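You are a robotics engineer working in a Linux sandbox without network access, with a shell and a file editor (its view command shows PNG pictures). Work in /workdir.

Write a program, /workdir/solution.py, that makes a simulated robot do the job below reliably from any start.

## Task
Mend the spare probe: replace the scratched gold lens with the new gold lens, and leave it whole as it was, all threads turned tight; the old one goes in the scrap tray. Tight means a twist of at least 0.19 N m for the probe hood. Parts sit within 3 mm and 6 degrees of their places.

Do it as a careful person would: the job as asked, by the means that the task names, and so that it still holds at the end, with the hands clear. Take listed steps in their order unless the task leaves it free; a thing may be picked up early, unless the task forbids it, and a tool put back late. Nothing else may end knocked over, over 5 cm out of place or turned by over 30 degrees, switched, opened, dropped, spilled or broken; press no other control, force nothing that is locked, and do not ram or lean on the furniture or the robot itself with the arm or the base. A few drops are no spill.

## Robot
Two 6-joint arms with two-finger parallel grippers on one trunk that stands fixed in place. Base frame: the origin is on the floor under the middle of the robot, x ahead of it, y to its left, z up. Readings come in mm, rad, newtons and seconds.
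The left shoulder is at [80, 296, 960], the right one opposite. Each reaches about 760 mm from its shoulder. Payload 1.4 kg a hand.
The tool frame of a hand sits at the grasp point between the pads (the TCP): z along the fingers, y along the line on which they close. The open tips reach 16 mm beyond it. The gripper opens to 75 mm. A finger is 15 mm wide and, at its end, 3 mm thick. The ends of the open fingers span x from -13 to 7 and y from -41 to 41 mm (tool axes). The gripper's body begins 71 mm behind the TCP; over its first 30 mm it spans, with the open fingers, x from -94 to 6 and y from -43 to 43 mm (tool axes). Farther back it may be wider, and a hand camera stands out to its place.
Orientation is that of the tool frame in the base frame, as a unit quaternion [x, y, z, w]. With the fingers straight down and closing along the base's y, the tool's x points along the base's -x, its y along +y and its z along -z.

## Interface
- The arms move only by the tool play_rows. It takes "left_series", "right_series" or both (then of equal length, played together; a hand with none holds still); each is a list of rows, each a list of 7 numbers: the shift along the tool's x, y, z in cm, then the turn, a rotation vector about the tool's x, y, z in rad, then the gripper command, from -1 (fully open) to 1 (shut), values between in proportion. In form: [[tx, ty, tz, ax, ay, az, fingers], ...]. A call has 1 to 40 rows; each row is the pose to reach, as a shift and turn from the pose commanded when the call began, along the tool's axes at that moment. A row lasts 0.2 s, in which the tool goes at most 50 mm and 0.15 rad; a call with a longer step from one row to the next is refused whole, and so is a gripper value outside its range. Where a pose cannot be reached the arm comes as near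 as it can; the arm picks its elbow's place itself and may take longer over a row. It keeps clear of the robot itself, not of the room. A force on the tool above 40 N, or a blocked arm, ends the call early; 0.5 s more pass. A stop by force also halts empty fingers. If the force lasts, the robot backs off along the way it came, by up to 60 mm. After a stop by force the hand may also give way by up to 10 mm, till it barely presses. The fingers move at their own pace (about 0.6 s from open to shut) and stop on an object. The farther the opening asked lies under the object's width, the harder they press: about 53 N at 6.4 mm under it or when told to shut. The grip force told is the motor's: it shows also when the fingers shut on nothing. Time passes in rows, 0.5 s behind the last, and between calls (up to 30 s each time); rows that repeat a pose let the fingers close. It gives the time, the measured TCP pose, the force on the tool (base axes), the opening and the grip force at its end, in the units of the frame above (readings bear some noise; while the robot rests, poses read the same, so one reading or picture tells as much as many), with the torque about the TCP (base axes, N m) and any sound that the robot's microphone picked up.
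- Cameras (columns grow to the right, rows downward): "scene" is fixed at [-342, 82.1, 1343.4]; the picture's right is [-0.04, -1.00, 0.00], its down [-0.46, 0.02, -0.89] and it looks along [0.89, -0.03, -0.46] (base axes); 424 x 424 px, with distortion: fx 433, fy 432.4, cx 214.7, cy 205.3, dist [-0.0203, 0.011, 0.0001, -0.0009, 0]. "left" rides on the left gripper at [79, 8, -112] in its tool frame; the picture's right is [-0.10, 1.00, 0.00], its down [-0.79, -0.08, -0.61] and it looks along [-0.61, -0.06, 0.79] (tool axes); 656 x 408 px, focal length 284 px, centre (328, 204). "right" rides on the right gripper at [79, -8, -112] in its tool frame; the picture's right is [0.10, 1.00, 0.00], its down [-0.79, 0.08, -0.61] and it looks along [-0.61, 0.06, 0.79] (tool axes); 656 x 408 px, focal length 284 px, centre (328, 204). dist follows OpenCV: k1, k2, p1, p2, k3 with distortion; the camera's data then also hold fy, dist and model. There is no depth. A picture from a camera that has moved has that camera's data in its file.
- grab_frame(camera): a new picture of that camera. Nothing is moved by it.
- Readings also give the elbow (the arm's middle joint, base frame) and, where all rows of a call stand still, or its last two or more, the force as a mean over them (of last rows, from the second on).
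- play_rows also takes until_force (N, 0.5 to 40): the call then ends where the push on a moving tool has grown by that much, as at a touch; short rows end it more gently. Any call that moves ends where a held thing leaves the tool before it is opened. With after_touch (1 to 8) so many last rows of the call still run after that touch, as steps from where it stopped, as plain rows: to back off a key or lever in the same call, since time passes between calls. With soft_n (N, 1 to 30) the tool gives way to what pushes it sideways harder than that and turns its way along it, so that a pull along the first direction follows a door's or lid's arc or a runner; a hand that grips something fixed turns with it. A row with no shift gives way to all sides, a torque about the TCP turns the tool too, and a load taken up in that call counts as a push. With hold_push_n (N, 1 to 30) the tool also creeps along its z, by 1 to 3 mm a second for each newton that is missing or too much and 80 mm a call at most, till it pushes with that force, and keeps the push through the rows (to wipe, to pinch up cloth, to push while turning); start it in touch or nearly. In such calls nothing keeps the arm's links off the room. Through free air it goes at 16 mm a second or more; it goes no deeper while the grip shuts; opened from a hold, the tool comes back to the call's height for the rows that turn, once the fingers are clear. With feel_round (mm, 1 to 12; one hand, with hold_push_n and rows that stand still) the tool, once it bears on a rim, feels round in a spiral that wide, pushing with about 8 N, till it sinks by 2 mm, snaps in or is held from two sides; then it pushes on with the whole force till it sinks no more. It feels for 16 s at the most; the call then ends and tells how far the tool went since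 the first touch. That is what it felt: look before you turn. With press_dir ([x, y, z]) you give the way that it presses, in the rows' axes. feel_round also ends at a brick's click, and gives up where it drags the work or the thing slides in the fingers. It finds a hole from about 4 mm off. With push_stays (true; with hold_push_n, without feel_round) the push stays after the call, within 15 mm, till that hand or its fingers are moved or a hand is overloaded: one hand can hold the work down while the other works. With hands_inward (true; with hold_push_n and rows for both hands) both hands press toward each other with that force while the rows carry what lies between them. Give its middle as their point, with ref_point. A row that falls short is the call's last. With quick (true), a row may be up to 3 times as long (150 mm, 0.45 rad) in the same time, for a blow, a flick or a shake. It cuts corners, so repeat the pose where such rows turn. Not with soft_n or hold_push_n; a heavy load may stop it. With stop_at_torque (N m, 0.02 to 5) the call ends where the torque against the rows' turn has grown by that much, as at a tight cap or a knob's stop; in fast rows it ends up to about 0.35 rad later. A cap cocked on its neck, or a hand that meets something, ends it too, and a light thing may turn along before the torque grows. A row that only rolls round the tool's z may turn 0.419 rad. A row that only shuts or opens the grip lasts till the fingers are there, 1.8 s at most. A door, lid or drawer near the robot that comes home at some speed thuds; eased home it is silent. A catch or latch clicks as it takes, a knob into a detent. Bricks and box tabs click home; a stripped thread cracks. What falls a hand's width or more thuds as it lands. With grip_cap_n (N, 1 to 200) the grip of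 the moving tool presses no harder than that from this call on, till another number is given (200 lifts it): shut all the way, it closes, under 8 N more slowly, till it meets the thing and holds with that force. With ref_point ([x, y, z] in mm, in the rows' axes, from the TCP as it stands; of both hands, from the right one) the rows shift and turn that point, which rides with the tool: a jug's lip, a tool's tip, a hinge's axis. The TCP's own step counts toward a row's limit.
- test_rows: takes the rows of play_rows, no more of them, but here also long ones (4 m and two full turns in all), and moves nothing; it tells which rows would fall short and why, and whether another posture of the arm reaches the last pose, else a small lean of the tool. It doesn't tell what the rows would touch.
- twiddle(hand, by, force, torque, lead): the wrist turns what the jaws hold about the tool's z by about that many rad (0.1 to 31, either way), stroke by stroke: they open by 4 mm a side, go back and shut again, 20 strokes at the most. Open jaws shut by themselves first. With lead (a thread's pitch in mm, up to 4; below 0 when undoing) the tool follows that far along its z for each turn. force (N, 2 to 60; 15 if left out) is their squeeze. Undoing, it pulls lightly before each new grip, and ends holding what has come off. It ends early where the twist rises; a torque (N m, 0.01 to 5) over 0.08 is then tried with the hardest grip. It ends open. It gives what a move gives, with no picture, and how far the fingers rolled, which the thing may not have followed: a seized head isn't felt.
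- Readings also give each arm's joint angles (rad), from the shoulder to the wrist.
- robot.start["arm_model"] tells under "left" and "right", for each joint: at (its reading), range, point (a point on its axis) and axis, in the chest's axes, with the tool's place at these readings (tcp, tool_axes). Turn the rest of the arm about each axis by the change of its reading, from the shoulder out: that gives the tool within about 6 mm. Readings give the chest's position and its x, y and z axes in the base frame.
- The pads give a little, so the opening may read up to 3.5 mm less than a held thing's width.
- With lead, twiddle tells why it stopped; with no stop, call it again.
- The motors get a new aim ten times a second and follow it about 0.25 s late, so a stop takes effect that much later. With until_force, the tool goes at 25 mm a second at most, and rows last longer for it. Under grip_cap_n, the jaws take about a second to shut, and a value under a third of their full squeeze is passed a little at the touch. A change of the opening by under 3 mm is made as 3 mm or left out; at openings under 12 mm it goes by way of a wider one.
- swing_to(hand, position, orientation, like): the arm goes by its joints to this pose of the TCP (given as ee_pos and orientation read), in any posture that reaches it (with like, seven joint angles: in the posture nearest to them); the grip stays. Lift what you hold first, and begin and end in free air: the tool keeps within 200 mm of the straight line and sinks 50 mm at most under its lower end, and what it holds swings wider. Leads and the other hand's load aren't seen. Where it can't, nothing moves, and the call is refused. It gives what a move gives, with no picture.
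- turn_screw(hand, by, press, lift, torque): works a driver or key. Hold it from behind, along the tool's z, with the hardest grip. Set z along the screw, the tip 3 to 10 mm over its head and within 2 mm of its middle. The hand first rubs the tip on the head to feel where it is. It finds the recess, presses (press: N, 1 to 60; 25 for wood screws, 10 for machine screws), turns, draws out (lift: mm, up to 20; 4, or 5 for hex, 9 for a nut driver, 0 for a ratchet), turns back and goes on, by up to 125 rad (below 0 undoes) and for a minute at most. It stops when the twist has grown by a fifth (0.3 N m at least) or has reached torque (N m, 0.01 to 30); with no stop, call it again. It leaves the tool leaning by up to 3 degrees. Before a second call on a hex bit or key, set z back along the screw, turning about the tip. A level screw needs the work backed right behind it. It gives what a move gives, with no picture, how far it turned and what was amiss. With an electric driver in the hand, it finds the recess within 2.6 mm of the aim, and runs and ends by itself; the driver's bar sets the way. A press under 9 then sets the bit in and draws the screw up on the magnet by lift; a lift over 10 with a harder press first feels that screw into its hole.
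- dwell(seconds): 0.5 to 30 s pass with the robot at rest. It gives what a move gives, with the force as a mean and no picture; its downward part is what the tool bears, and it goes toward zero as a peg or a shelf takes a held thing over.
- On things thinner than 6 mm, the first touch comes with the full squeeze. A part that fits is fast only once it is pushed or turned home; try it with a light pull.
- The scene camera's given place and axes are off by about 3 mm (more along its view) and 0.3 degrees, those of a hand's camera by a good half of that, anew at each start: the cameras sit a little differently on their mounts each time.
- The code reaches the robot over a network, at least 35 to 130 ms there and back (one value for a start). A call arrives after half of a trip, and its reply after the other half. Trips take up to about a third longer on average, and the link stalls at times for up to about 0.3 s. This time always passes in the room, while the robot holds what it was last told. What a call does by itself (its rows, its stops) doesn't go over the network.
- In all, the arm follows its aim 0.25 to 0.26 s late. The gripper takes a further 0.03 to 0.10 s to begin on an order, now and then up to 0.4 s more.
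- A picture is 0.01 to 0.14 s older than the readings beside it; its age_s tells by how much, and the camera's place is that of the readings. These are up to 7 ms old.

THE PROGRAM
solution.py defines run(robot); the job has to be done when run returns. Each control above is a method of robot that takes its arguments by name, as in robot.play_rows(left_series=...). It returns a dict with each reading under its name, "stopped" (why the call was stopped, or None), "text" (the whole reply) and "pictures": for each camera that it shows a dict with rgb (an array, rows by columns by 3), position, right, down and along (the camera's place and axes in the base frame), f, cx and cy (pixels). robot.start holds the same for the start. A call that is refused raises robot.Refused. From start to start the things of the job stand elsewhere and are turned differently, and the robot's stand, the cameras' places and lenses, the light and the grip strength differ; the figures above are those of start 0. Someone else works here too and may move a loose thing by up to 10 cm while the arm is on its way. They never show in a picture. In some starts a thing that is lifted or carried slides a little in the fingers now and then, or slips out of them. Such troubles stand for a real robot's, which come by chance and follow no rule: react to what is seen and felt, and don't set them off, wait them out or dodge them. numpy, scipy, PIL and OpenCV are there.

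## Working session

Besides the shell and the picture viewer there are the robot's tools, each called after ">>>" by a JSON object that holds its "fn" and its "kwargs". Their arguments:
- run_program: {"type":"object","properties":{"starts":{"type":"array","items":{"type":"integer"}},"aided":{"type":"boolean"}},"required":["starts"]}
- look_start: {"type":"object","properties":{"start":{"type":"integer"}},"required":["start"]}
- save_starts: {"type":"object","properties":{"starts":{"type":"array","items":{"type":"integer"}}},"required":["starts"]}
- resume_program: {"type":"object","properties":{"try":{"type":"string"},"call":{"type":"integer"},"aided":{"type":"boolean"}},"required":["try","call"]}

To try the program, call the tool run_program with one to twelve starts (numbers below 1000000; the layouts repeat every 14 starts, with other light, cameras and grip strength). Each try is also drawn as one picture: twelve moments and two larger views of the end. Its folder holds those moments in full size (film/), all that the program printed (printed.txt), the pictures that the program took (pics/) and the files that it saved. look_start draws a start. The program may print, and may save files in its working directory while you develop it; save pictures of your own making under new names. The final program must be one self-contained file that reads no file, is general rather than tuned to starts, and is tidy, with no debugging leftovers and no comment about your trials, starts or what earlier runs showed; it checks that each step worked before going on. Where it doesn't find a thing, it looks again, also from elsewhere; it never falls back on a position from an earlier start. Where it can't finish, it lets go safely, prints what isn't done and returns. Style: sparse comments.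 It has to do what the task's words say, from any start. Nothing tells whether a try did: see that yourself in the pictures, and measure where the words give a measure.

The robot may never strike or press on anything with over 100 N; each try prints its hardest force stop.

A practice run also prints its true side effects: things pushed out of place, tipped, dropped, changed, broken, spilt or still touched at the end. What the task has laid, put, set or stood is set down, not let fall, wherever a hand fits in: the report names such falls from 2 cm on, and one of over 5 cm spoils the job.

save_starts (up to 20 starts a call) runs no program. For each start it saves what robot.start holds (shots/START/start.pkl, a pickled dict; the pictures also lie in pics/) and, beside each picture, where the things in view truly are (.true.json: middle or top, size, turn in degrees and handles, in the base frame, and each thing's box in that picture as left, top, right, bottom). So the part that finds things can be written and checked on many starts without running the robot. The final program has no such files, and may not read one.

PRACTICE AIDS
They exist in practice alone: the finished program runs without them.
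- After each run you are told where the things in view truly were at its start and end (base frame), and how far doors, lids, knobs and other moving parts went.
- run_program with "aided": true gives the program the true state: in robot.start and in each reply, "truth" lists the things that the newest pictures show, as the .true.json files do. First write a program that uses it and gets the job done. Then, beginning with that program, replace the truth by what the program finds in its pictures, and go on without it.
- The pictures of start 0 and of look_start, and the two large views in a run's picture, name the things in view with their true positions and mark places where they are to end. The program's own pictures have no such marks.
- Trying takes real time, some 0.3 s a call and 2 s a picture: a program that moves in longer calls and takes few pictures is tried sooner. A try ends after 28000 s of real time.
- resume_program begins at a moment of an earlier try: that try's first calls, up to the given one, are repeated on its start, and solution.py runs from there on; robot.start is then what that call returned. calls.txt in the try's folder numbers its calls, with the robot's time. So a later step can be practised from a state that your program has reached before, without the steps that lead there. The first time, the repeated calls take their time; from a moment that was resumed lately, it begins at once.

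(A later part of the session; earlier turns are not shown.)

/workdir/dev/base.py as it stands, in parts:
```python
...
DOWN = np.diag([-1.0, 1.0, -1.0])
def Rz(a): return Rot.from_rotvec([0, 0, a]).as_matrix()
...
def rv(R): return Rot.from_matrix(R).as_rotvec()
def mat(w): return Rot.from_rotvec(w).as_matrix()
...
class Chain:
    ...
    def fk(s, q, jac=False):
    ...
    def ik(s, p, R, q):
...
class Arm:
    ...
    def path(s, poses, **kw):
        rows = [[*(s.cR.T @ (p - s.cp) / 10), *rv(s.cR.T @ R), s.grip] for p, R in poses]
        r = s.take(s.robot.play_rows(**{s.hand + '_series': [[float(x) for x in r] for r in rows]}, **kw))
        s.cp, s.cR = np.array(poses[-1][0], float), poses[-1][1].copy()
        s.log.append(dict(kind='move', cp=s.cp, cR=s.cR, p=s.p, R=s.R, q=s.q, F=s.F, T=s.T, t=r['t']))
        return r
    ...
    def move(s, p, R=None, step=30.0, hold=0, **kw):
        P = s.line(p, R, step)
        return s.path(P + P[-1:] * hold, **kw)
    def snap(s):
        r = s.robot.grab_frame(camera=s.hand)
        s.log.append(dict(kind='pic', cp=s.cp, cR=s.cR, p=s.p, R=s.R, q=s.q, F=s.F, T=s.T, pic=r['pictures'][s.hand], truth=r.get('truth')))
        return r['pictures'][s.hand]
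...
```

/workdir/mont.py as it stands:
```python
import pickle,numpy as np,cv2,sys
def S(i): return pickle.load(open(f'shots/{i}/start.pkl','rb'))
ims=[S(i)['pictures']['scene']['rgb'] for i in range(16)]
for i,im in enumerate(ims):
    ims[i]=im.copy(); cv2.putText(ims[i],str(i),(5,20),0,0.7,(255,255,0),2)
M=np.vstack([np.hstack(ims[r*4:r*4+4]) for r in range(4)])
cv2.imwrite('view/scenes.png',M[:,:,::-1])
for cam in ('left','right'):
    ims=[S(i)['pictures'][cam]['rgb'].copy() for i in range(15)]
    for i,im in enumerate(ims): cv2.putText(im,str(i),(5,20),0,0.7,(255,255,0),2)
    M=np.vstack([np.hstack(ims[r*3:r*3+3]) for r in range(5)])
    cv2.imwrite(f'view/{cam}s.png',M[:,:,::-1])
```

>>> {"fn": "run_program", "kwargs": {"starts": [4,1], "aided": true}}

```text
start 4: the program ran to its end; ended at 132 s after 159 calls; force stops 0; side effects: none; picture: runs/005_start4/film.png
truly, at the start (base frame, mm): gold lens middle [531.0, 37.0, 750.0], turned 145.0 degrees; red stop ring middle [477.0, 194.0, 849.0], turned -45.0 degrees; probe hood middle [477.0, 194.0, 837.0], turned -45.0 degrees; scrap tray top [619.0, 124.0, 743.0], turned -45.0 degrees; optical flat case middle [237.0, 421.0, 749.0], turned -47.0 degrees; leaflet middle [631.0, 454.0, 873.0], turned -45.0 degrees
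truly, at the end (base frame, mm): gold lens middle [531.0, 37.0, 750.0], turned 145.0 degrees; red stop ring middle [477.0, 194.0, 849.0], turned -45.0 degrees; probe hood middle [477.0, 194.0, 837.0], turned -45.0 degrees; scrap tray top [619.0, 124.0, 743.0], turned -45.0 degrees; scrap tray middle [619.0, 124.0, 752.0], turned -45.0 degrees; leaflet middle [631.0, 454.0, 873.0], turned -45.0 degrees

start 1: the program ran to its end; ended at 131 s after 159 calls; force stops 0; side effects: none; picture: runs/005_start1/film.png
truly, at the start (base frame, mm): gold lens middle [518.0, -39.0, 750.0], turned 105.0 degrees; probe hood middle [513.0, 159.0, 837.0], turned -45.0 degrees; optical flat case middle [272.0, 385.0, 749.0], turned -47.0 degrees; scrap tray middle [654.0, 88.0, 752.0], turned -45.0 degrees
truly, at the end (base frame, mm): gold lens middle [518.0, -39.0, 750.0], turned 105.0 degrees; red stop ring middle [513.0, 159.0, 849.0], turned -45.0 degrees; probe hood middle [513.0, 159.0, 837.0], turned -45.0 degrees; scrap tray top [654.0, 88.0, 743.0], turned -45.0 degrees; scrap tray middle [654.0, 88.0, 752.0], turned -45.0 degrees; leaflet middle [710.0, 318.0, 873.0], turned -35.0 degrees
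```

```bash
cd /workdir; ls runs/005_start4; python3 -c "import matplotlib; print(matplotlib.__version__)"; cat > dev/an1.py <<'E'
import sys; sys.path.insert(0,'/workdir/dev')
from base import *
np.set_printoptions(precision=1, suppress=True, linewidth=200)
for d in sys.argv[1:]:
    L=pickle.load(open(d+'/log.pkl','rb'))
    ch=Chain(L['model']['left'],np.array([0,0,960.]))
    mv=[e for e in L['log'] if e['kind']=='move']
    E=np.array([np.r_[ch.fk(e['q'])[0]-e['p'],1000*rv(ch.fk(e['q'])[1]@e['R'].T)] for e in mv])
    print('fk err mean',E.mean(0),'sd',E.std(0),'max',np.abs(E).max(0))
    print(E[-12:])
    qc=np.array([ch.ik(e['cp'],e['cR'],e['q']) for e in mv]); qm=np.array([e['q'] for e in mv])
    for j in range(6):
        sl=slice(2+20*j,22+20*j)
        print('j',j,'cmd',np.round(1000*(qc[sl,j]-qc[1,j])).astype(int))
        print('   err',np.round(1000*(qm[sl,j]-qc[sl,j])).astype(int))
    print('others'); print(np.round(1000*(qm-qc)[[1,21,41,61,81,101,121]]).astype(int))
    print('random'); print(np.c_[np.round(1000*(qm-qc)[-12:]),np.round(1000*(qc[-12:]-qc[-13:-1]))].astype(int))
E
python3 dev/an1.py runs/005_start4 runs/005_start1
```

```text
calls.txt
film
film.png
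log.pkl
pics
printed.txt
solution.py
fk err mean [-0.1  0.1 -0.1 -0.1  0.4 -0.2] sd [0.2 0.3 0.3 0.9 1.4 1.1] max [0.6 0.7 0.7 2.5 3.6 3.6]
[[ 0.1  0.2  0.   0.7 -1.7 -1.8]
 [-0.1  0.   0.4 -0.3  1.3 -0.4]
 [ 0.2  0.5 -0.1  0.8  0.6 -0.4]
 [-0.2  0.1  0.   0.4  0.3  0.9]
 [-0.6  0.2  0.1  0.4 -0.2 -0. ]
 [-0.5 -0.5 -0.4  0.8  2.4 -0.1]
 [-0.   0.3 -0.1  0.3 -0.5 -1.5]
 [-0.1  0.4 -0.   0.6 -0.6  0.6]
 [ 0.1 -0.1  0.1 -0.9  0.4 -0.7]
 [-0.2  0.2  0.4 -2.5 -0.8  1.3]
 [-0.1  0.2 -0.  -0.9  1.6  1.4]
 [ 0.2  0.3 -0.1  0.  -1.8  2.9]]
j 0 cmd [  8  16  24  32  40  32  24  16   8   0  -8 -16 -24 -32 -40 -32 -24 -16  -8   0]
   err [ -7  -6  -7  -6  -7   1   5  10   9  12   6  10   6   7   8   0  -3 -11  -5  -7]
j 1 cmd [  8  16  24  32  40  32  24  16   8   0  -8 -16 -24 -32 -40 -32 -24 -16  -8   0]
   err [-30 -31 -34 -28 -22 -16  -8   0   8  14  22  28  36  36  33  25  19  11   3  -5]
j 2 cmd [  8  16  24  32  40  32  24  16   8   0  -8 -16 -24 -32 -40 -32 -24 -16  -8   0]
   err [  4  -4 -12 -10  -2   6  12  20  18  15  16   5   4  11  13   7   1  -7 -13  -4]
j 3 cmd [  20   40   60   80  100   80   60   40   20    0  -20  -40  -60  -80 -100  -80  -60  -40  -20    0]
   err [-16 -22 -24 -29 -28  -6  11  13  21  18  17  25  24  21  24  -1 -19 -27 -19 -22]
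j 4 cmd [  20   40   60   80  100   80   60   40   20    0  -20  -40  -60  -80 -100  -80  -60  -40  -20    0]
   err [-20 -21 -20 -21 -22  -2  13  21  20  17  20  17  21  19  21   0 -17 -21 -22 -19]
j 5 cmd [  20   40   60   80  100   80   60   40   20    0  -20  -40  -60  -80 -100  -80  -60  -40  -20    0]
   err [-12 -14 -15 -19 -13   9  18  15  13  15  14  19  16  19  14  -8 -14 -18 -17 -18]
others
[[ -9 -24  21 -24 -12  -9]
 [ -7 -22  14 -13 -11  -6]
 [ -4  -5  12 -11 -11  -6]
 [ -2  -3  -4  -8  -9  -6]
 [  0  -3   1 -22  -9  -6]
 [  0  -3   3 -13 -19  -4]
 [  0  -5   7 -13 -11 -18]]
random
[[    6    16    21   -33    11   -17   -50   -21   -14    60   -22    27]
 [    8   -31    29   -17    -4   -35   -96    50   -54    -6    18   496]
 [   -5    32    -6    15    12   -26   173  -185   381  -122   -26   264]
 [   -8   -24    32   -15     2    38    33   134  -368    70    26 -1401]
 [    9    23    -1    11    14   -22   -87   -49   178   -47   -12  1040]
 [    9    34    17   -23   -16   -26   -45   -28   -16    57    58   378]
 [   -6     1    30    11    15    31   114    35   -71   -75   -48  -457]
 [    7    34   -14    23    -3   -30  -110  -248   427  -182    23   494]
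 [   -6   -34    33   -31    18    36   123   279  -448   203   -99 -1262]
 [   10    37   -18    23    14   -34   -70  -190   347  -107   -22   969]
 [   -5   -38    37   -45   -25    37    19   324  -667   292   186  -379]
 [   -8    34   -10    28    17    30    81  -348   717  -392  -101  -407]]
fk err mean [-0.1  0.1  0.   0.2  0.1  0.2] sd [0.2 0.3 0.3 0.9 1.4 0.9] max [0.8 0.7 0.8 2.5 3.3 3. ]
[[ 0.   0.1 -0.3  0.4  0.2 -0.9]
 [ 0.  -0.2 -0.1 -0.2  0.8  0.4]
 [-0.   0.4 -0.1  0.3  2.6  1.1]
 [ 0.3 -0.4  0.5 -0.7 -2.3 -0.5]
 [-0.2  0.2 -0.1  0.1  0.3  0.1]
 [ 0.4  0.4  0.1 -0.   0.6  1.6]
 [-0.1  0.3 -0.1  1.1  2.4  1.4]
 [ 0.2  0.4  0.1  1.1 -0.2 -0. ]
 [ 0.2  0.3  0.1  0.7  1.7  1.1]
 [-0.3 -0.1 -0.1 -0.6  0.7  0.7]
 [-0.   0.1 -0.2 -0.4  0.7  0.4]
 [-0.3  0.3  0.2  0.8 -0.1  1.4]]
j 0 cmd [  8  16  24  32  40  32  24  16   8   0  -8 -16 -24 -32 -40 -32 -24 -16  -8   0]
   err [-11 -12  -9  -8  -9  -1   3   9   9  10   7   5   8   9   4  -2  -6 -11  -7  -8]
j 1 cmd [-39 -31 -23 -15  -7 -15 -23 -31 -39 -47 -55 -63 -71 -79 -87 -79 -71 -63 -55 -47]
   err [-238 -245 -254 -261 -251 -243 -232 -224 -217 -211 -205 -195 -187 -179 -188 -197 -205 -211 -219 -225]
j 2 cmd [ 90  84  78  73  70  73  78  84  90  97 104 111 118 125 133 125 118 111 104  97]
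   err [407 420 427 432 435 429 422 421 415 406 395 394 387 380 373 380 387 394 399 404]
j 3 cmd [ -30  -10   10   30   50   30   10  -10  -30  -50  -70  -90 -110 -130 -150 -130 -110  -90  -70  -50]
   err [-211 -234 -256 -267 -285 -267 -249 -241 -237 -234 -228 -229 -239 -240 -237 -259 -279 -297 -289 -301]
j 4 cmd [  20   40   60   80  100   80   60   40   20    0  -20  -40  -60  -80 -100  -80  -60  -40  -20    0]
   err [-15 -19 -18 -21 -22   0  17  19  18  16  16  19  20  17  18  -4 -19 -16 -22 -18]
j 5 cmd [  20   40   60   80  100   80   60   40   20    0  -20  -40  -60  -80 -100  -80  -60  -40  -20    0]
   err [-17 -20 -14 -18 -19   3  16  17  16  15  19  15  14  15  15  -8 -18 -15 -19 -18]
others
[[ -15 -271  479 -240    2  -15]
 [  -8 -230  418 -192    3   -9]
 [  -6 -225  402 -191    3   -9]
 [  -4 -225  404 -192    2   -8]
 [  -4 -237  469 -301    2   -8]
 [  -3 -239  474 -283  -18   -6]
 [  -3 -243  476 -281  -11  -18]]
random
[[    4  -201   437  -260    10   -12   -45   -38    23    38   -24    32]
 [    1   -82   105   -84    -6   -40   -89  -109   262  -162    18   503]
 [   -2   -79   170   -95    14   -29   163  -165   352  -115   -29   254]
 [   -7   -55    33   -42     0    28    26   110  -315    43    35 -1408]
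 [    7  -119   255  -140    14   -36   -78    31     5    44   -16  1049]
 [    5  -121   275  -186   -19   -37   -40   -31    -6    53    57   383]
 [   -5  -297   535  -265    14    37   102   177  -359    67   -43  -469]
 [    5   -68   134   -76    -7   -34   -92  -478   909  -432    24   511]
 [   -8  -130   176  -132    17    38   104   333  -572   268  -103 -1281]
 [   10   -83   165   -89    18   -36   -58  -226   426  -153   -24   981]
 [   -1   -50     0   -35   -59   107    11   200  -420   179   188  -388]
 [    9  -108   233  -119   -15   137    79  -218   464  -274  -100  -409]]Traceback (most recent call last):
  File "<string>", line 1, in <module>
    import matplotlib; print(matplotlib.__version__)
    ^^^^^^^^^^^^^^^^^
ModuleNotFoundError: No module named 'matplotlib'
```

```bash
cd /workdir; ls runs/005_start4/pics/*left.png | tail -12 | xargs python3 dev/mont.py -c 4 --crop 160 0 500 260 -s 1.3; cat > dev/ws.py <<'E'
import sys; sys.path.insert(0,'/workdir/dev')
from base import *
s=pickle.load(open('/workdir/shots/0/start.pkl','rb'))
ch=Chain(s['arm_model']['left'],np.array([0,0,960.]))
def ok(p,R):
    az=np.arctan2(p[1]-300,p[0]-60); psi=np.arctan2(-R[1,0],-R[0,0])
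    q=ch.ik(p,R,[-az,.8,1.0,1.2,1.57,psi-az])
    p1,R1=ch.fk(q)
    if np.linalg.norm(p1-p)>.5: return None
    return q
if __name__=='__main__':
  for P in ((513,89),(513,159),(442,159),(407,124)):
    print(P,'az',np.degrees(np.arctan2(P[1]-300,P[0]-60)))
    for z in (815,850,915,940):
        out=[]
        for psi in range(-150,111,15):
            q=ok(np.array([*P,z]),Rz(np.radians(psi))@DOWN)
            out.append(f'{psi}:'+('--' if q is None or (q<ch.range[:,0]).any() or (q>ch.range[:,1]).any() else f'{q[2]-.24:.2f}/{q[3]:.2f}'))
        print(' ',z,' '.join(out))
E
python3 dev/ws.py
```

```text
(513, 89) az -24.97533465111863
  815 -150:-- -135:0.79/1.13 -120:0.67/1.18 -105:0.53/1.25 -90:0.34/1.35 -75:-- -60:-- -45:-- -30:-- -15:-- 0:-- 15:-- 30:0.13/1.45 45:0.41/1.31 60:0.58/1.23 75:0.72/1.16 90:0.83/1.11 105:--
  850 -150:-- -135:0.71/1.24 -120:0.57/1.30 -105:0.39/1.39 -90:-- -75:-- -60:-- -45:-- -30:-- -15:-- 0:-- 15:-- 30:-- 45:0.22/1.48 60:0.46/1.36 75:0.62/1.28 90:0.75/1.22 105:--
  915 -150:-- -135:0.40/1.52 -120:-- -105:-- -90:-- -75:-- -60:-- -45:-- -30:-- -15:-- 0:-- 15:-- 30:-- 45:-- 60:-- 75:-- 90:0.47/1.49 105:--
  940 -150:-- -135:-- -120:-- -105:-- -90:-- -75:-- -60:-- -45:-- -30:-- -15:-- 0:-- 15:-- 30:-- 45:-- 60:-- 75:-- 90:-- 105:--
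(513, 159) az -17.289185984746908
  815 -150:-- -135:1.06/1.00 -120:0.97/1.04 -105:0.87/1.09 -90:0.76/1.14 -75:0.66/1.19 -60:0.55/1.24 -45:0.45/1.29 -30:0.39/1.32 -15:0.37/1.33 0:0.40/1.31 15:0.48/1.28 30:0.58/1.23 45:0.69/1.17 60:0.80/1.12 75:0.90/1.07 90:1.00/1.03 105:1.08/0.99
  850 -150:-- -135:0.99/1.12 -120:0.90/1.16 -105:0.79/1.20 -90:0.67/1.26 -75:0.55/1.31 -60:0.42/1.38 -45:0.29/1.44 -30:0.17/1.50 -15:0.12/1.52 0:0.21/1.48 15:0.33/1.42 30:0.46/1.36 45:0.59/1.30 60:0.71/1.24 75:0.83/1.19 90:0.93/1.14 105:1.01/1.10
  915 -150:-- -135:0.78/1.35 -120:0.67/1.40 -105:0.53/1.46 -90:-- -75:-- -60:-- -45:-- -30:-- -15:-- 0:-- 15:-- 30:-- 45:-- 60:0.41/1.52 75:0.58/1.44 90:0.71/1.38 105:0.81/1.34
  940 -150:-- -135:0.66/1.46 -120:0.53/1.52 -105:-- -90:-- -75:-- -60:-- -45:-- -30:-- -15:-- 0:-- 15:-- 30:-- 45:-- 60:-- 75:-- 90:0.58/1.50 105:0.70/1.45
(442, 159) az -20.259605199809364
  815 -150:-- -135:1.47/0.83 -120:1.41/0.85 -105:1.34/0.88 -90:1.27/0.91 -75:1.21/0.94 -60:1.15/0.96 -45:1.12/0.98 -30:1.09/0.99 -15:1.09/0.99 0:1.11/0.98 15:1.14/0.97 30:1.19/0.94 45:1.25/0.92 60:1.32/0.89 75:1.39/0.86 90:1.45/0.83 105:--
  850 -150:-- -135:1.41/0.94 -120:1.35/0.97 -105:1.28/1.00 -90:1.21/1.02 -75:1.14/1.05 -60:1.09/1.07 -45:1.05/1.09 -30:1.02/1.10 -15:1.02/1.10 0:1.04/1.09 15:1.08/1.08 30:1.13/1.06 45:1.19/1.03 60:1.26/1.00 75:1.33/0.98 90:1.39/0.95 105:--
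  915 -150:-- -135:1.25/1.18 -120:1.18/1.20 -105:1.11/1.22 -90:1.03/1.25 -75:0.96/1.28 -60:0.90/1.30 -45:0.85/1.32 -30:0.83/1.33 -15:0.82/1.34 0:0.84/1.33 15:0.88/1.31 30:0.94/1.29 45:1.01/1.26 60:1.08/1.23 75:1.16/1.21 90:1.23/1.18 105:--
  940 -150:-- -135:1.16/1.27 -120:1.09/1.29 -105:1.02/1.32 -90:0.94/1.35 -75:0.86/1.38 -60:0.79/1.40 -45:0.74/1.43 -30:0.71/1.44 -15:0.71/1.44 0:0.73/1.43 15:0.78/1.41 30:0.84/1.39 45:0.92/1.36 60:0.99/1.33 75:1.07/1.30 90:1.14/1.28 105:--
(407, 124) az -26.89433364092466
  815 -150:1.60/0.78 -135:1.54/0.80 -120:1.48/0.82 -105:1.42/0.85 -90:1.35/0.87 -75:1.30/0.90 -60:1.26/0.92 -45:1.23/0.93 -30:1.21/0.93 -15:1.22/0.93 0:1.24/0.92 15:1.28/0.91 30:1.33/0.88 45:1.39/0.86 60:1.45/0.83 75:1.52/0.81 90:1.58/0.78 105:--
  850 -150:1.54/0.90 -135:1.48/0.92 -120:1.42/0.94 -105:1.36/0.96 -90:1.29/0.99 -75:1.24/1.01 -60:1.19/1.03 -45:1.16/1.04 -30:1.15/1.05 -15:1.16/1.04 0:1.18/1.03 15:1.22/1.02 30:1.27/1.00 45:1.33/0.97 60:1.39/0.95 75:1.46/0.93 90:1.52/0.91 105:--
  915 -150:1.38/1.13 -135:1.32/1.15 -120:1.26/1.17 -105:1.19/1.19 -90:1.12/1.22 -75:1.06/1.24 -60:1.02/1.26 -45:0.98/1.27 -30:0.97/1.28 -15:0.97/1.27 0:1.00/1.26 15:1.04/1.25 30:1.10/1.23 45:1.16/1.20 60:1.23/1.18 75:1.30/1.16 90:1.36/1.14 105:--
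  940 -150:1.30/1.23 -135:1.24/1.25 -120:1.17/1.27 -105:1.10/1.29 -90:1.03/1.31 -75:0.97/1.34 -60:0.92/1.36 -45:0.89/1.37 -30:0.87/1.37 -15:0.88/1.37 0:0.90/1.36 15:0.95/1.34 30:1.01/1.32 45:1.08/1.30 60:1.15/1.28 75:1.21/1.25 90:1.28/1.24 105:--
```

View /workdir/view/m.png

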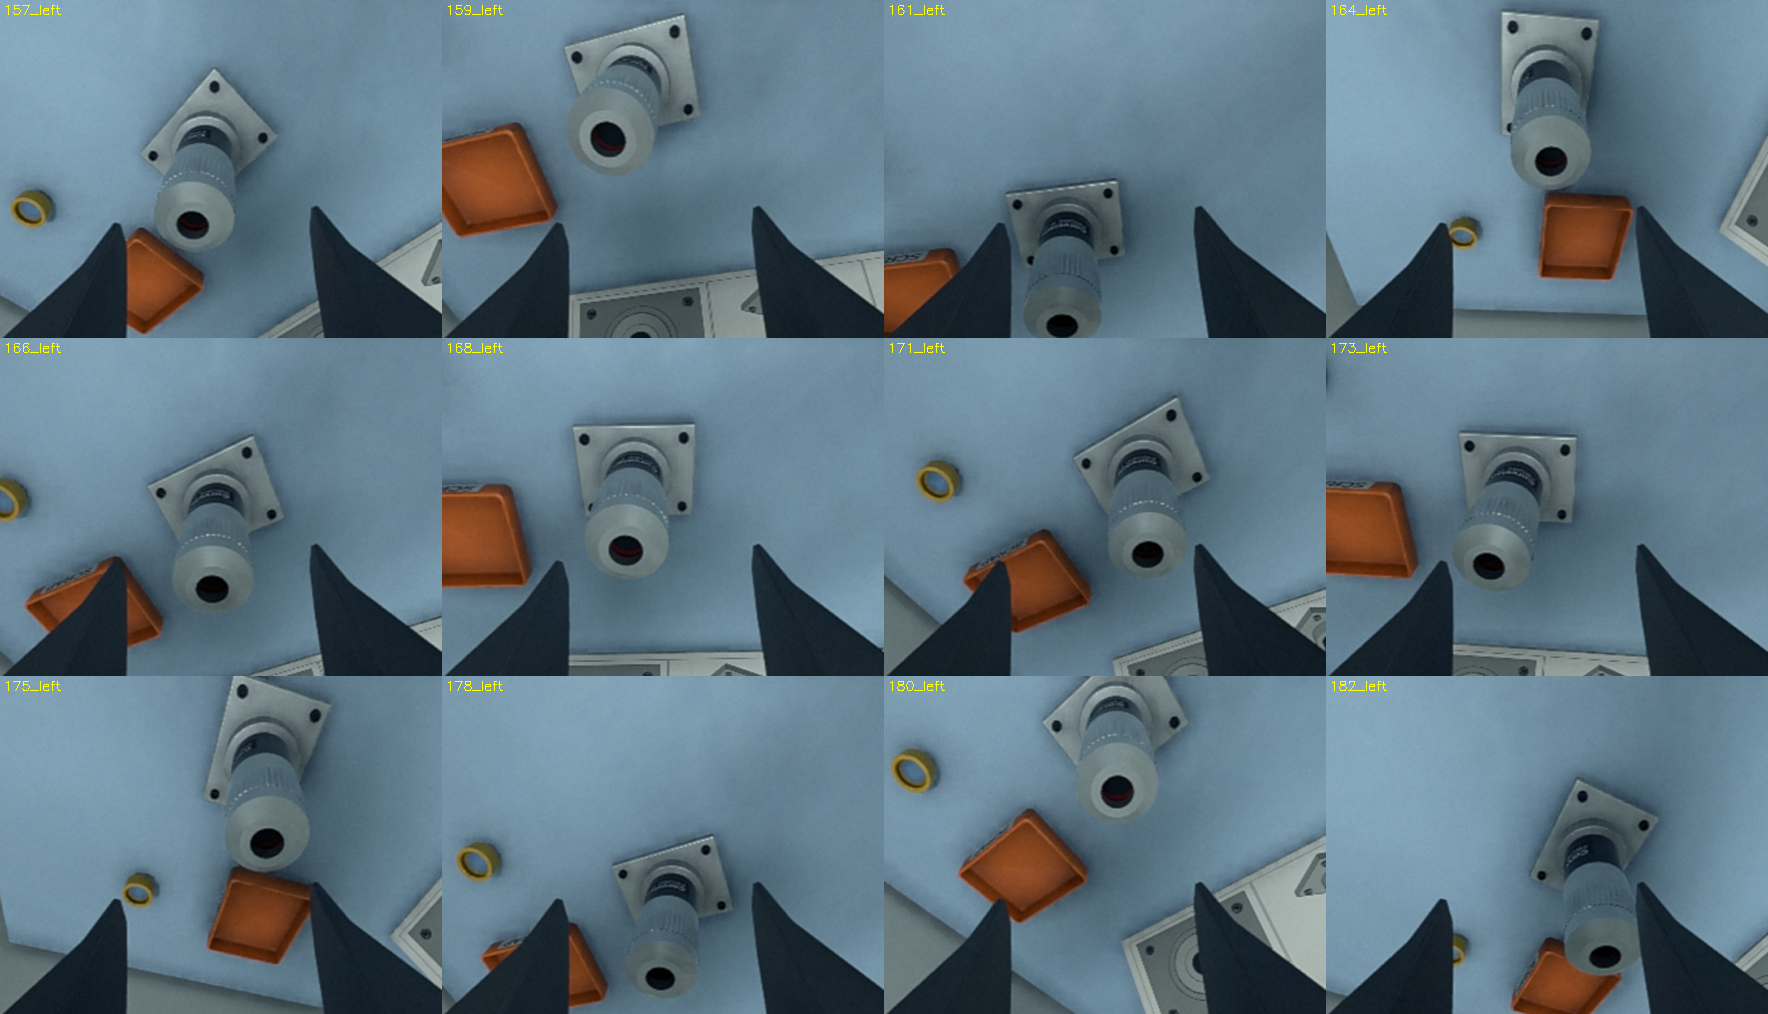

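```bash
cd /workdir; cat > dev/ba.py <<'E'
import sys; sys.path.insert(0,'/workdir/dev')
from base import *
from scipy.optimize import least_squares
def blobs(rgb):
    g=cv2.GaussianBlur(rgb.astype(np.float32)[...,1],(0,0),0.6)
    bg=cv2.morphologyEx(g,cv2.MORPH_CLOSE,cv2.getStructuringElement(cv2.MORPH_ELLIPSE,(41,41)))
    n,lab,st,c=cv2.connectedComponentsWithStats((g<0.5*bg).astype(np.uint8))
    out=[]
    for i in range(1,n):
        if not 15<st[i,4]<900: continue
        m=(lab==i).astype(np.uint8); ys,xs=np.nonzero(m)
        ev=np.linalg.eigvalsh(np.cov(xs,ys))
        if st[i,4]/(4*np.pi*np.sqrt(ev[0]*ev[1]+1e-9))<0.93 or ev[0]/ev[1]<.3: continue
        d=cv2.dilate(m,np.ones((5,5)))>0; ring=(cv2.dilate(m,np.ones((7,7)))>0)&~d
        hi=np.median(g[ring]); lo=np.percentile(g[m>0],60)
        if g[ring].min()<0.7*hi: continue
        w=np.clip((hi-g)/(hi-lo),0,1)*d; w[w<.15]=0
        Y,X=np.mgrid[:g.shape[0],:g.shape[1]]
        out.append([(w*X).sum()/w.sum(),(w*Y).sum()/w.sum(),w.sum()])
    return np.array(out)
def cam(p): return np.array(p['position']),Rot.from_matrix(np.c_[p['right'],p['down'],p['along']]).as_matrix()
def proj(X,c,R,p):
    Y=(X-c)@R
    return np.c_[p['cx']+p['f']*Y[:,0]/Y[:,2],p['cy']+p['f']*Y[:,1]/Y[:,2]]
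def model(g,P):
    a,b,h=g[:3]
    X=np.array([[a,b,h],[a,-b,h],[-a,b,h],[-a,-b,h],[0,0,869.3]])@Rz(np.radians(-45)).T
    return X+[P[0],P[1],0]
if __name__=='__main__':
  obs=[]
  for d in sys.argv[1:]:
    L=pickle.load(open(d+'/log.pkl','rb')); P=L['truth']['probe hood']['centre']
    for e in L['log']:
        if e['kind']!='pic': continue
        p=e['pic']; B=blobs(p['rgb']); c,R=cam(p)
        if len(B)==0: continue
        uv=proj(model([36,28,748],P),c,R,p)
        best=None
        for b in B[B[:,2]>150]:
            u2=uv+(b[:2]-uv[4]); D=np.linalg.norm(u2[:,None]-B[None,:,:2],axis=2)
            ok=D.min(1)<18
            if best is None or ok.sum()>best[0].sum(): best=(ok,B[D.argmin(1)])
        if best is None or best[0].sum()<4: continue
        obs.append((e,P,c,R,*best,d))
  print(len(obs))
  def res(x):
    r=[]
    for i,(e,P,c,R,ok,B,d) in enumerate(obs):
        v=x[3+6*i:9+6*i]
        r+= [(proj(model(x,P),c+v[:3],mat(v[3:])@R,e['pic'])-B[:,:2])[ok].ravel(), v[:3]/200]
    return np.concatenate(r+[[(x[2]-748)*10]])
  s=least_squares(res,np.r_[36,28,748,np.zeros(6*len(obs))],x_scale='jac')
  print(s.x[:3],np.std(s.fun))
  for i,(e,P,c,R,ok,B,d) in enumerate(obs):
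    v=s.x[3+6*i:9+6*i]; M=mat(v[3:])
    tcp=c+v[:3]+M@(e['p']-c)
    print(d[-3:],ok.sum(),e['p'],'dcam',v[:3],'dtcp',tcp-e['p'],'rot',np.degrees(v[3:]),'q',e['q'])
E
python3 dev/ba.py runs/005_start4 runs/005_start1
```

```text
49
[ 34.53  25.36 748.  ] 1.0192661490471153
rt4 4 [459.1 195.6 929.4] dcam [  9.61   0.66 -10.71] dtcp [  9.51  -0.6  -10.66] rot [-1.81  0.21  1.58] q [0.23 0.73 1.02 1.36 1.56 0.23]
rt4 4 [453.6 179.  931.1] dcam [ 9.49  1.88 -9.75] dtcp [ 9.14  0.33 -9.81] rot [-1.99  0.39  1.62] q [0.27 0.73 1.01 1.37 1.56 0.23]
rt4 4 [460.9 205.1 930.7] dcam [  9.03  -1.82 -10.22] dtcp [  8.73  -3.35 -10.31] rot [-1.71  0.26  1.24] q [0.2  0.74 1.01 1.37 1.56 0.23]
rt4 4 [456.1 195.  915.9] dcam [  9.15   0.82 -10.2 ] dtcp [  9.16  -0.35 -10.1 ] rot [-1.76  0.14  1.74] q [0.23 0.78 1.01 1.38 1.56 0.23]
rt4 4 [457.6 194.3 924.4] dcam [  9.45   0.56 -10.71] dtcp [  8.91  -0.7  -10.97] rot [-1.72  0.41  1.52] q [0.23 0.75 1.01 1.37 1.56 0.23]
rt4 4 [451.4 195.4 918.9] dcam [  9.91   0.56 -10.14] dtcp [  9.6   -0.66 -10.26] rot [-1.74  0.3   1.67] q [0.23 0.75 1.03 1.37 1.56 0.23]
rt4 5 [464.3 192.1 931.5] dcam [ 36.97  -0.85 -32.44] dtcp [ 26.24  -2.29 -39.65] rot [-1.38  5.5   0.95] q [0.23 0.76 0.97 1.38 1.56 0.23]
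rt4 4 [440.  197.5 930.6] dcam [ 10.63  -0.21 -11.46] dtcp [ 10.73  -1.42 -11.3 ] rot [-1.72  0.09  1.85] q [0.23 0.75 1.   1.46 1.56 0.23]
rt4 4 [475.6 189.7 924.2] dcam [ 8.61  0.12 -9.87] dtcp [  8.04  -1.02 -10.22] rot [-1.76  0.47  1.38] q [0.23 0.76 1.   1.31 1.56 0.23]
rt4 4 [463.7 207.  925.2] dcam [  9.46  -0.01 -10.41] dtcp [  8.99  -1.31 -10.76] rot [-1.89  0.26  1.59] q [0.23 0.75 1.   1.37 1.65 0.23]
rt4 4 [456.9 181.1 926.6] dcam [  9.55   0.94 -10.13] dtcp [  9.47   0.24 -10.07] rot [-1.54  0.31  1.66] q [0.24 0.75 1.   1.37 1.49 0.23]
rt4 4 [459.5 188.  925.1] dcam [ 9.55  1.78 -9.84] dtcp [  8.98   0.25 -10.21] rot [-1.96  0.34  1.61] q [0.24 0.75 1.   1.37 1.56 0.32]
rt4 4 [459.2 196.1 924.9] dcam [  9.11  -1.1  -10.5 ] dtcp [  8.95  -2.01 -10.47] rot [-1.61  0.33  1.59] q [0.23 0.75 1.   1.37 1.56 0.15]
rt4 4 [453.2 210.5 926.9] dcam [  9.59  -1.41 -10.87] dtcp [  9.58  -2.55 -10.82] rot [-1.48  0.07  1.38] q [0.19 0.75 1.   1.41 1.56 0.25]
rt4 5 [475.5 228.4 935.5] dcam [ 10.2    7.68 -13.29] dtcp [ 10.36   0.13 -15.54] rot [-2.96  0.35 -1.39] q [0.1  0.76 0.96 1.42 1.56 0.72]
rt4 5 [409.5 166.  906.2] dcam [10.92  8.45 -4.62] dtcp [ 8.14  5.07 -7.06] rot [-2.47  0.46  2.18] q [0.26 0.63 1.3  1.33 1.55 1.  ]
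rt4 4 [445.1 187.5 916.8] dcam [ 9.48  4.05 -8.42] dtcp [ 8.01  1.23 -9.91] rot [-2.16  0.46  1.25] q [0.22 0.71 1.12 1.35 1.57 0.64]
rt4 4 [455.2 198.1 922.8] dcam [ 7.88  7.09 -8.01] dtcp [  7.16   2.38 -10.63] rot [-2.93 -0.22  1.2 ] q [0.17 0.69 1.12 1.37 1.6  1.01]
rt4 4 [455.7 164.6 934.1] dcam [10.05  6.73 -8.33] dtcp [ 8.61  4.51 -9.75] rot [-2.37  0.52  1.58] q [0.27 0.69 1.06 1.33 1.58 0.61]
rt4 4 [431.6 197.6 923.8] dcam [ 9.6   7.2  -4.79] dtcp [ 7.64  2.89 -7.98] rot [-2.79  0.54  0.99] q [0.17 0.48 1.45 1.16 1.58 1.05]
rt4 4 [460.9 177.8 938.8] dcam [  7.69  -2.83 -11.07] dtcp [  8.89  -2.55 -10.32] rot [-1.2   0.25  1.81] q [ 0.29  0.69  1.04  1.31  1.51 -0.15]
rt4 4 [414.7 169.9 920.2] dcam [10.61  5.74 -6.16] dtcp [ 8.62  2.16 -7.91] rot [-2.31  0.76  1.07] q [0.23 0.57 1.34 1.26 1.48 0.75]
rt4 4 [489.4 186.6 960.8] dcam [ 14.14  13.56 -15.51] dtcp [ 12.08   2.26 -17.71] rot [-3.98  1.22 -2.51] q [0.24 0.82 0.73 1.48 1.63 0.44]
rt4 4 [412.5 183.6 910.9] dcam [11.48 -1.29 -6.6 ] dtcp [ 9.97 -1.35 -7.63] rot [-1.23  1.31  1.74] q [0.31 0.55 1.4  1.16 1.57 0.03]
rt1 4 [480.5 170.5 933.9] dcam [  6.53 -10.88  -8.82] dtcp [ 9.1  -3.5  -7.22] rot [ 2.07 -1.23  2.33] q [0.27 0.91 0.69 1.51 1.57 0.27]
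rt1 4 [468.5 153.4 929.6] dcam [ 7.31 -9.73 -8.03] dtcp [ 9.51 -3.09 -6.92] rot [ 1.8  -0.97  2.23] q [0.32 0.9  0.73 1.51 1.57 0.28]
rt1 4 [477.5 180.8 929.5] dcam [  6.68 -13.43  -8.8 ] dtcp [ 8.55 -6.23 -7.62] rot [ 2.31 -0.91  1.92] q [0.25 0.9  0.73 1.51 1.57 0.28]
rt1 4 [473.3 168.9 921.5] dcam [  7.36 -11.02  -8.36] dtcp [ 9.41 -3.8  -7.22] rot [ 2.12 -0.95  2.21] q [0.28 0.92 0.73 1.51 1.57 0.28]
rt1 4 [475.8 167.9 930.8] dcam [  7.86 -11.39  -9.48] dtcp [ 9.57 -4.06 -8.59] rot [ 2.14 -0.77  2.23] q [0.28 0.9  0.72 1.51 1.57 0.28]
rt1 4 [474.7 167.7 930.1] dcam [  7.64 -10.91  -8.74] dtcp [10.   -3.99 -7.34] rot [ 1.97 -1.11  2.19] q [0.28 0.91 0.72 1.51 1.57 0.28]
rt1 4 [475.4 167.3 930.4] dcam [  7.12 -10.66  -8.88] dtcp [ 8.94 -3.56 -7.88] rot [ 2.05 -0.83  2.2 ] q [0.28 0.9  0.72 1.51 1.57 0.28]
rt1 4 [464.  170.5 922.9] dcam [  8.12 -11.52  -8.99] dtcp [10.61 -4.44 -7.56] rot [ 2.11 -1.17  2.13] q [0.28 0.9  0.77 1.52 1.57 0.28]
rt1 4 [499.4 159.2 917.8] dcam [  6.55 -10.83  -8.17] dtcp [ 8.14 -3.64 -7.35] rot [ 1.79 -0.68  2.49] q [0.28 0.9  0.77 1.36 1.57 0.28]
rt1 4 [487.6 176.1 917.3] dcam [  7.34 -11.82  -8.67] dtcp [ 9.16 -5.08 -7.09] rot [ 1.72 -1.01  2.33] q [0.28 0.9  0.78 1.42 1.65 0.28]
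rt1 4 [479.3 150.5 919.9] dcam [  7.16 -10.89  -7.89] dtcp [ 8.98 -3.52 -7.58] rot [ 2.12 -0.62  2.32] q [0.28 0.89 0.78 1.42 1.49 0.28]
rt1 4 [482.9 157.5 918.9] dcam [  8.2  -10.27  -8.73] dtcp [ 9.4  -3.89 -7.88] rot [ 1.67 -0.6   2.17] q [0.28 0.89 0.78 1.42 1.55 0.37]
rt1 4 [482.9 165.2 919.2] dcam [  6.81 -12.93  -7.91] dtcp [ 8.75 -5.45 -7.41] rot [ 2.02 -0.69  2.49] q [0.28 0.89 0.78 1.42 1.56 0.2 ]
rt1 4 [476.4 179.2 923.9] dcam [  7.41 -13.03  -9.59] dtcp [ 9.08 -6.02 -8.51] rot [ 2.3  -0.83  1.81] q [0.25 0.89 0.77 1.48 1.56 0.31]
rt1 5 [503.4 197.5 935.5] dcam [ 22.85   0.27 -26.57] dtcp [ 20.69  -1.74 -28.64] rot [ 0.49  1.91 -2.36] q [0.15 0.9  0.7  1.49 1.56 0.78]
rt1 5 [435.8 133.9 907.1] dcam [10.07 -2.88 -7.95] dtcp [10.04  2.08 -5.81] rot [ 1.38 -1.    2.34] q [0.31 0.74 1.11 1.37 1.55 1.05]
rt1 4 [496.  162.5 953.4] dcam [  0.15 -14.64  -6.4 ] dtcp [ 5.13 -7.28 -6.78] rot [ 2.18 -1.34  2.68] q [ 0.34  0.87  0.66  1.46  1.57 -0.3 ]
rt1 4 [470.8 156.2 916. ] dcam [ 9.56 -6.98 -9.86] dtcp [ 9.79 -1.84 -8.46] rot [ 1.49 -0.52  1.69] q [0.27 0.84 0.89 1.41 1.57 0.68]
rt1 4 [483.5 164.6 925.9] dcam [  8.01  -4.29 -11.09] dtcp [ 8.85 -0.77 -8.81] rot [ 0.9  -1.33  1.72] q [0.23 0.81 0.9  1.42 1.59 1.06]
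rt1 4 [482.3 132.7 948. ] dcam [ 9.42 -4.93 -8.99] dtcp [10.22  0.94 -7.28] rot [ 0.93 -0.91  2.67] q [0.32 0.81 0.81 1.41 1.58 0.67]
rt1 4 [457.  165.  926.1] dcam [10.89 -3.59 -7.09] dtcp [10.18  0.24 -5.49] rot [ 0.91 -0.61  1.86] q [0.24 0.56 1.31 1.16 1.59 1.11]
rt1 4 [488.9 146.4 942.9] dcam [  2.78 -12.75  -6.04] dtcp [ 6.89 -5.29 -6.41] rot [ 1.98 -0.95  2.82] q [ 0.33  0.83  0.78  1.37  1.51 -0.1 ]
rt1 4 [438.1 139.4 921.8] dcam [10.04 -5.53 -7.12] dtcp [10.09 -0.58 -5.99] rot [ 1.41 -0.41  1.72] q [0.29 0.65 1.2  1.26 1.49 0.81]
rt1 4 [497.7 149.3 961.1] dcam [ 7.15 -9.11 -9.87] dtcp [ 8.61 -3.83 -7.76] rot [ 0.86 -1.15  2.29] q [0.29 0.89 0.61 1.5  1.6  0.56]
rt1 4 [425.4 140.3 906.2] dcam [  8.67 -10.82  -1.77] dtcp [10.13 -3.23 -2.59] rot [ 1.93 -0.07  2.8 ] q [0.38 0.61 1.31 1.14 1.54 0.18]
```

```bash
cd /workdir; cat > dev/an2.py <<'E'
import sys; sys.path.insert(0,'/workdir/dev')
from base import *
np.set_printoptions(precision=3, suppress=True, linewidth=200)
d=sys.argv[1]
L=pickle.load(open(d+'/log.pkl','rb'))
ch=Chain(L['model']['left'],np.array([0,0,960.]))
mv=[e for e in L['log'] if e['kind']=='move']
qc=np.array([ch.ik(e['cp'],e['cR'],e['q']) for e in mv]); qm=np.array([ch.ik(e['p'],e['R'],e['q']) for e in mv])
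tau=np.array([ch.fk(e['q'],True)[2].T@np.r_[e['F']/1000,e['T']] for e in mv])
for j in range(6):
    x=(qm-qc)[:,j]; A=np.c_[x,np.ones(len(x))]
    c=np.linalg.lstsq(A,tau[:,j],rcond=None)[0]
    print(j,c,'res',np.std(tau[:,j]-A@c),'sd tau',tau[:,j].std(),'corr',np.corrcoef(x,tau[:,j])[0,1])
    sl=slice(2+20*j,22+20*j)
    print(np.round(1000*x[sl]).astype(int)); print(np.round(100*tau[sl,j]).astype(int))
E
python3 dev/an2.py runs/005_start4
```

```text
0 [ 9.931 -0.022] res 0.2147711554411365 sd tau 0.2184970548916518 corr 0.1838858833588074
[ -6  -5  -7  -7  -6   1   5  11   8  11   6  11   6   8   8   0  -3 -10  -4  -8]
[-37   6   0  16   1 -33  22  -1  23  -1 -39  23  28  39  27  38 -15   7 -23 -18]
1 [-6.595  0.009] res 0.3919425524854175 sd tau 0.4052492022903763 corr -0.254152036638505
[-31 -31 -33 -28 -25 -15  -7   0   9  15  22  30  36  34  34  26  19  11   4  -4]
[  8  35  30  -6  59  49 -31  74  22  47  39  -6  18  50  -9  14  44  33 -43  20]
2 [50.477 -0.287] res 0.5041575056742225 sd tau 0.6876964728091383 corr 0.6801095451578514
[  4  -3 -11 -13  -1   6  13  20  19  13  16   7   4  14  17  11   1  -5 -10  -3]
[ 10 -47 -56 -15 -54 -14  32  66  69 138 124 124 115 106 125 -45 -72 -48 -36 -37]
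3 [-7.089 -0.026] res 0.5400057140839764 sd tau 0.5467887734508126 corr -0.15702432434606894
[-17 -22 -24 -28 -28  -5  10   9  18  18  14  25  26  19  22  -1 -18 -26 -19 -20]
[ 14 -44 -44 -71 -44  -5 -14 -56   6  16 -26  46   5  12  14 -53 -53 -25  -1 -19]
4 [2.055 0.019] res 0.09269621116772526 sd tau 0.09480622935036283 corr 0.20980203057787436
[-21 -21 -19 -20 -22   0  14  21  21  17  20  19  21  18  21   1 -16 -20 -21 -20]
[  5  -6   3   4   2   2   8   1   3  15   1  11  -2   9   3  -5 -15  -6  -9  -7]
5 [ 1.003 -0.013] res 0.05109675689076599 sd tau 0.05229179190744772 corr 0.212565613727524
[-13 -13 -15 -20 -12   7  18  16  12  16  14  17  17  17  15  -7 -15 -16 -16 -16]
[-1 -4  3  3 -5  1 14  8  6  2  2  6  2  6  2  3 -5 -9 -5 -2]
```

```bash
cd /workdir && cat >> dev/base.py <<'E'

    BAND = np.array([.008, .032, .013, .022, .020, .016])
    LEVER = np.array([480, 480, 330, 240, 170, 50.])
    def joint_path(s, qs, **kw):
        return s.path([s.chain.fk(q) for q in qs], **kw)
    def step_to(s, p, R, tol=0.3, speed=25.0, **kw):
        if not hasattr(s, 'mid'): s.mid = np.zeros(6)
        q = s.chain.ik(s.p, s.R, s.q)
        qt = s.chain.ik(np.array(p, float), R, q)
        d = qt - q
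        sg = np.sign(d) * (np.abs(d) * s.LEVER > tol)
        n = int(max(1, np.ceil(np.linalg.norm(p - s.p) / speed), np.ceil(np.linalg.norm(rv(R @ s.R.T)) / .1)))
        qs = [q + np.abs(sg) * d * k / n - s.mid + sg * s.BAND for k in range(0, n + 1)]
        qs = [np.clip(x, s.chain.range[:, 0] + .005, s.chain.range[:, 1] - .005) for x in qs]
        qc = s.chain.ik(s.cp, s.cR, q)
        if np.linalg.norm(s.chain.fk(qs[0])[0] - s.cp) > 40 or np.linalg.norm(rv(s.chain.fk(qs[0])[1] @ s.cR.T)) > .13: qs = [(qc + qs[0]) / 2] + qs
        r = s.joint_path(qs + qs[-1:], **kw)
        q1 = s.chain.ik(s.p, s.R, s.q)
        e = q1 - qs[-1] + sg * s.BAND
        s.mid += np.abs(sg) * 0.5 * (e - s.mid)
        s.log[-1].update(q0=q, qt=qt, q1=q1, qc=qs[-1], sg=sg, mid=s.mid.copy())
        return r
    def goto(s, p, R, tol=0.8, tries=5, verbose=True):
        p = np.array(p, float)
        for k in range(tries):
            r = s.step_to(p, R)
            err = s.p - p; ang = np.degrees(rv(s.R @ R.T))
            if verbose: print('   ', k, err, ang, 'dq', np.round(1000 * (s.log[-1]['q1'] - s.log[-1]['qt'])), 'mid', np.round(1000 * s.mid), r['stopped'] or '', 'SHORT' if 'out of reach' in r['text'] else '')
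            if np.linalg.norm(err) < tol and np.linalg.norm(ang) < .6: break
E
cat dev/base.py > solution.py; cat >> solution.py <<'E'

def run(robot):
    a = Arm(robot, 'left')
    T = {t['name']: t for t in robot.start['truth'] if 'centre' in t}
    P = np.array(T['probe hood']['centre'])
    c = np.array([P[0] - 10, P[1], 925.])
    a.move([a.p[0] + 60, a.p[1] - 50, 970], DOWN)
    R = Rz(np.radians(-100)) @ DOWN
    a.move(c, R); a.snap()
    rs = np.random.RandomState(0)
    for k in range(14):
        t = c + rs.uniform(-1, 1, 3) * [15, 15, 10] * (1 if k < 7 else .25)
        print('target', t)
        a.goto(t, R); a.snap()
    pickle.dump(dict(log=a.log, model=robot.start['arm_model'], truth=T), open('log.pkl', 'wb'))
E
```

```text
(no output)
```

>>> {"fn": "run_program", "kwargs": {"starts": [0], "aided": true}}

```text
start 0: the program ran to its end; ended at 93 s after 86 calls; force stops 0; side effects: none; picture: runs/006_start0/film.png
truly, at the start (base frame, mm): gold lens middle [500.0, -53.0, 750.0], turned 78.0 degrees; red stop ring middle [442.0, 159.0, 849.0], turned -45.0 degrees; probe hood middle [442.0, 159.0, 837.0], turned -45.0 degrees; scrap tray top [450.0, 34.0, 743.0], turned -38.0 degrees; leaflet middle [553.0, 325.0, 873.0], turned -47.0 degrees; scrap tray middle [450.0, 34.0, 752.0], turned -38.0 degrees
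truly, at the end (base frame, mm): gold lens middle [500.0, -53.0, 750.0], turned 78.0 degrees; red stop ring middle [442.0, 159.0, 849.0], turned -45.0 degrees; probe hood middle [442.0, 159.0, 837.0], turned -45.0 degrees; scrap tray top [450.0, 34.0, 743.0], turned -38.0 degrees; scrap tray middle [450.0, 34.0, 752.0], turned -38.0 degrees; leaflet middle [553.0, 325.0, 873.0], turned -47.0 degrees
.] mid [ 2.  4.  9. -2.  0.  1.]  
    2 [ 1.46 -0.06  0.03] [-0.01 -0.16  0.18] dq [-1.  4. -6. -1.  1.  2.] mid [ 2.  6.  6. -2.  0.  1.]  
    3 [ 0.76 -2.26  2.93] [-0.2  -0.47 -0.23] dq [ 4. -4. -6.  1.  1.  0.] mid [ 4.  4.  3. -2.  0.  1.]  
    4 [0.06 1.34 0.13] [0.09 0.07 0.18] dq [-3.  0. -0.  2.  1.  0.] mid [ 2.  4.  3. -2.  0.  1.]  
target [430.23 161.06 924.78]
    0 [ 2.17 -1.36  3.02] [-0.13 -0.56  0.02] dq [  2.  -0. -12.   2.   2.   2.] mid [ 3.  4. -3. -1.  0.  1.]  
    1 [ 0.97  1.14 -0.98] [-0.25 -0.06  0.34] dq [-5. -0.  3. -6. -3.  1.] mid [ 1.  4. -1. -4. -1.  1.]  
    2 [-1.53  0.94 -0.38] [ 0.44  0.37 -0.14] dq [ 1.  2.  0.  7.  4. -1.] mid [ 1.  4. -1. -0.  1.  1.]  
    3 [-0.23  1.44 -0.08] [-0.06  0.25  0.18] dq [-4.  0. -1.  4. -3. -1.] mid [-1.  5. -1.  2. -1.  1.]  
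    4 [ 1.07 -1.56 -0.18] [-0.12 -0.4  -0.23] dq [ 3. -1.  2. -8.  1. -1.] mid [ 1.  5. -1. -3. -0.  1.]  
target [432.51 155.39 925.59]
    0 [-4.41  2.01 -3.69] [0.58 1.09 0.02] dq [ 1.  3. 12.  7.  0.  1.] mid [ 1.  6.  5.  1. -0.  1.]  
    1 [1.79 1.21 0.01] [-0.19 -0.31  0.51] dq [-5. -0.  0. -6. -0.  4.] mid [-2.  6.  5. -2. -0.  1.]  
    2 [-2.11  0.71  0.11] [0.29 0.54 0.18] dq [ 1.  2. -3. 12.  0.  4.] mid [-1.  6.  5.  4. -0.  1.]  
    3 [2.89 0.71 0.11] [-0.29 -0.54  0.51] dq [ -5.   0.  -1. -10.  -0.   4.] mid [-4.  6.  4. -1. -0.  1.]  
    4 [-2.91 -1.39  0.11] [ 0.37  0.46 -0.23] dq [ 7.  1. -2. 10.  2.  3.] mid [-0.  6.  3.  4. -0.  1.]  
target [432.84 159.88 927.22]
    0 [ 2.96 -1.58  2.28] [-0.54 -0.6  -0.3 ] dq [-1. -1. -8. -4. -4. -6.] mid [-1.  5. -1.  2. -2. -2.]  
    1 [-1.64 -1.08 -0.62] [0.25 0.06 0.1 ] dq [ 6. -1.  4. -1.  3.  7.] mid [ 2.  5.  1.  2. -0.  2.]  
    2 [-0.24 -0.18 -0.82] [-0.07  0.09 -0.07] dq [-0.  0.  3. -2. -2. -1.] mid [ 2.  5.  3.  2. -1.  1.]  
    3 [-1.34  0.82 -0.22] [ 0.35  0.29 -0.23] dq [ 1.  0.  1.  6.  3. -3.] mid [2. 5. 3. 5. 0. 1.]  
    4 [ 0.56  0.62 -0.22] [-0.16  0.01  0.18] dq [-3.  0. -0. -1. -3.  0.] mid [ 0.  5.  3.  4. -1.  1.]  
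target [433.36 157.95 924.69]
    0 [ 3.54 -1.45  1.41] [-0.42 -1.1  -0.3 ] dq [  0.  -6.   3. -18.   2.  -5.] mid [ 1.  2.  3. -5.  0.  1.]  
    1 [-1.96  0.65 -0.79] [ 0.13  0.56 -0.3 ] dq [-0.  1.  2.  7. -2. -5.] mid [ 1.  2.  4. -2. -1.  1.]  
    2 [ 0.04  1.05 -0.29] [ 0.09  0.07 -0.23] dq [-2. -1.  2.  0.  1. -6.] mid [ 1.  2.  6. -1. -1.  1.]  
    3 [ 0.04 -0.25  0.31] [ 0.01  0.16 -0.39] dq [ 0.  2. -4.  5. -1. -7.] mid [ 1.  2.  3. -1. -1.  1.]
```

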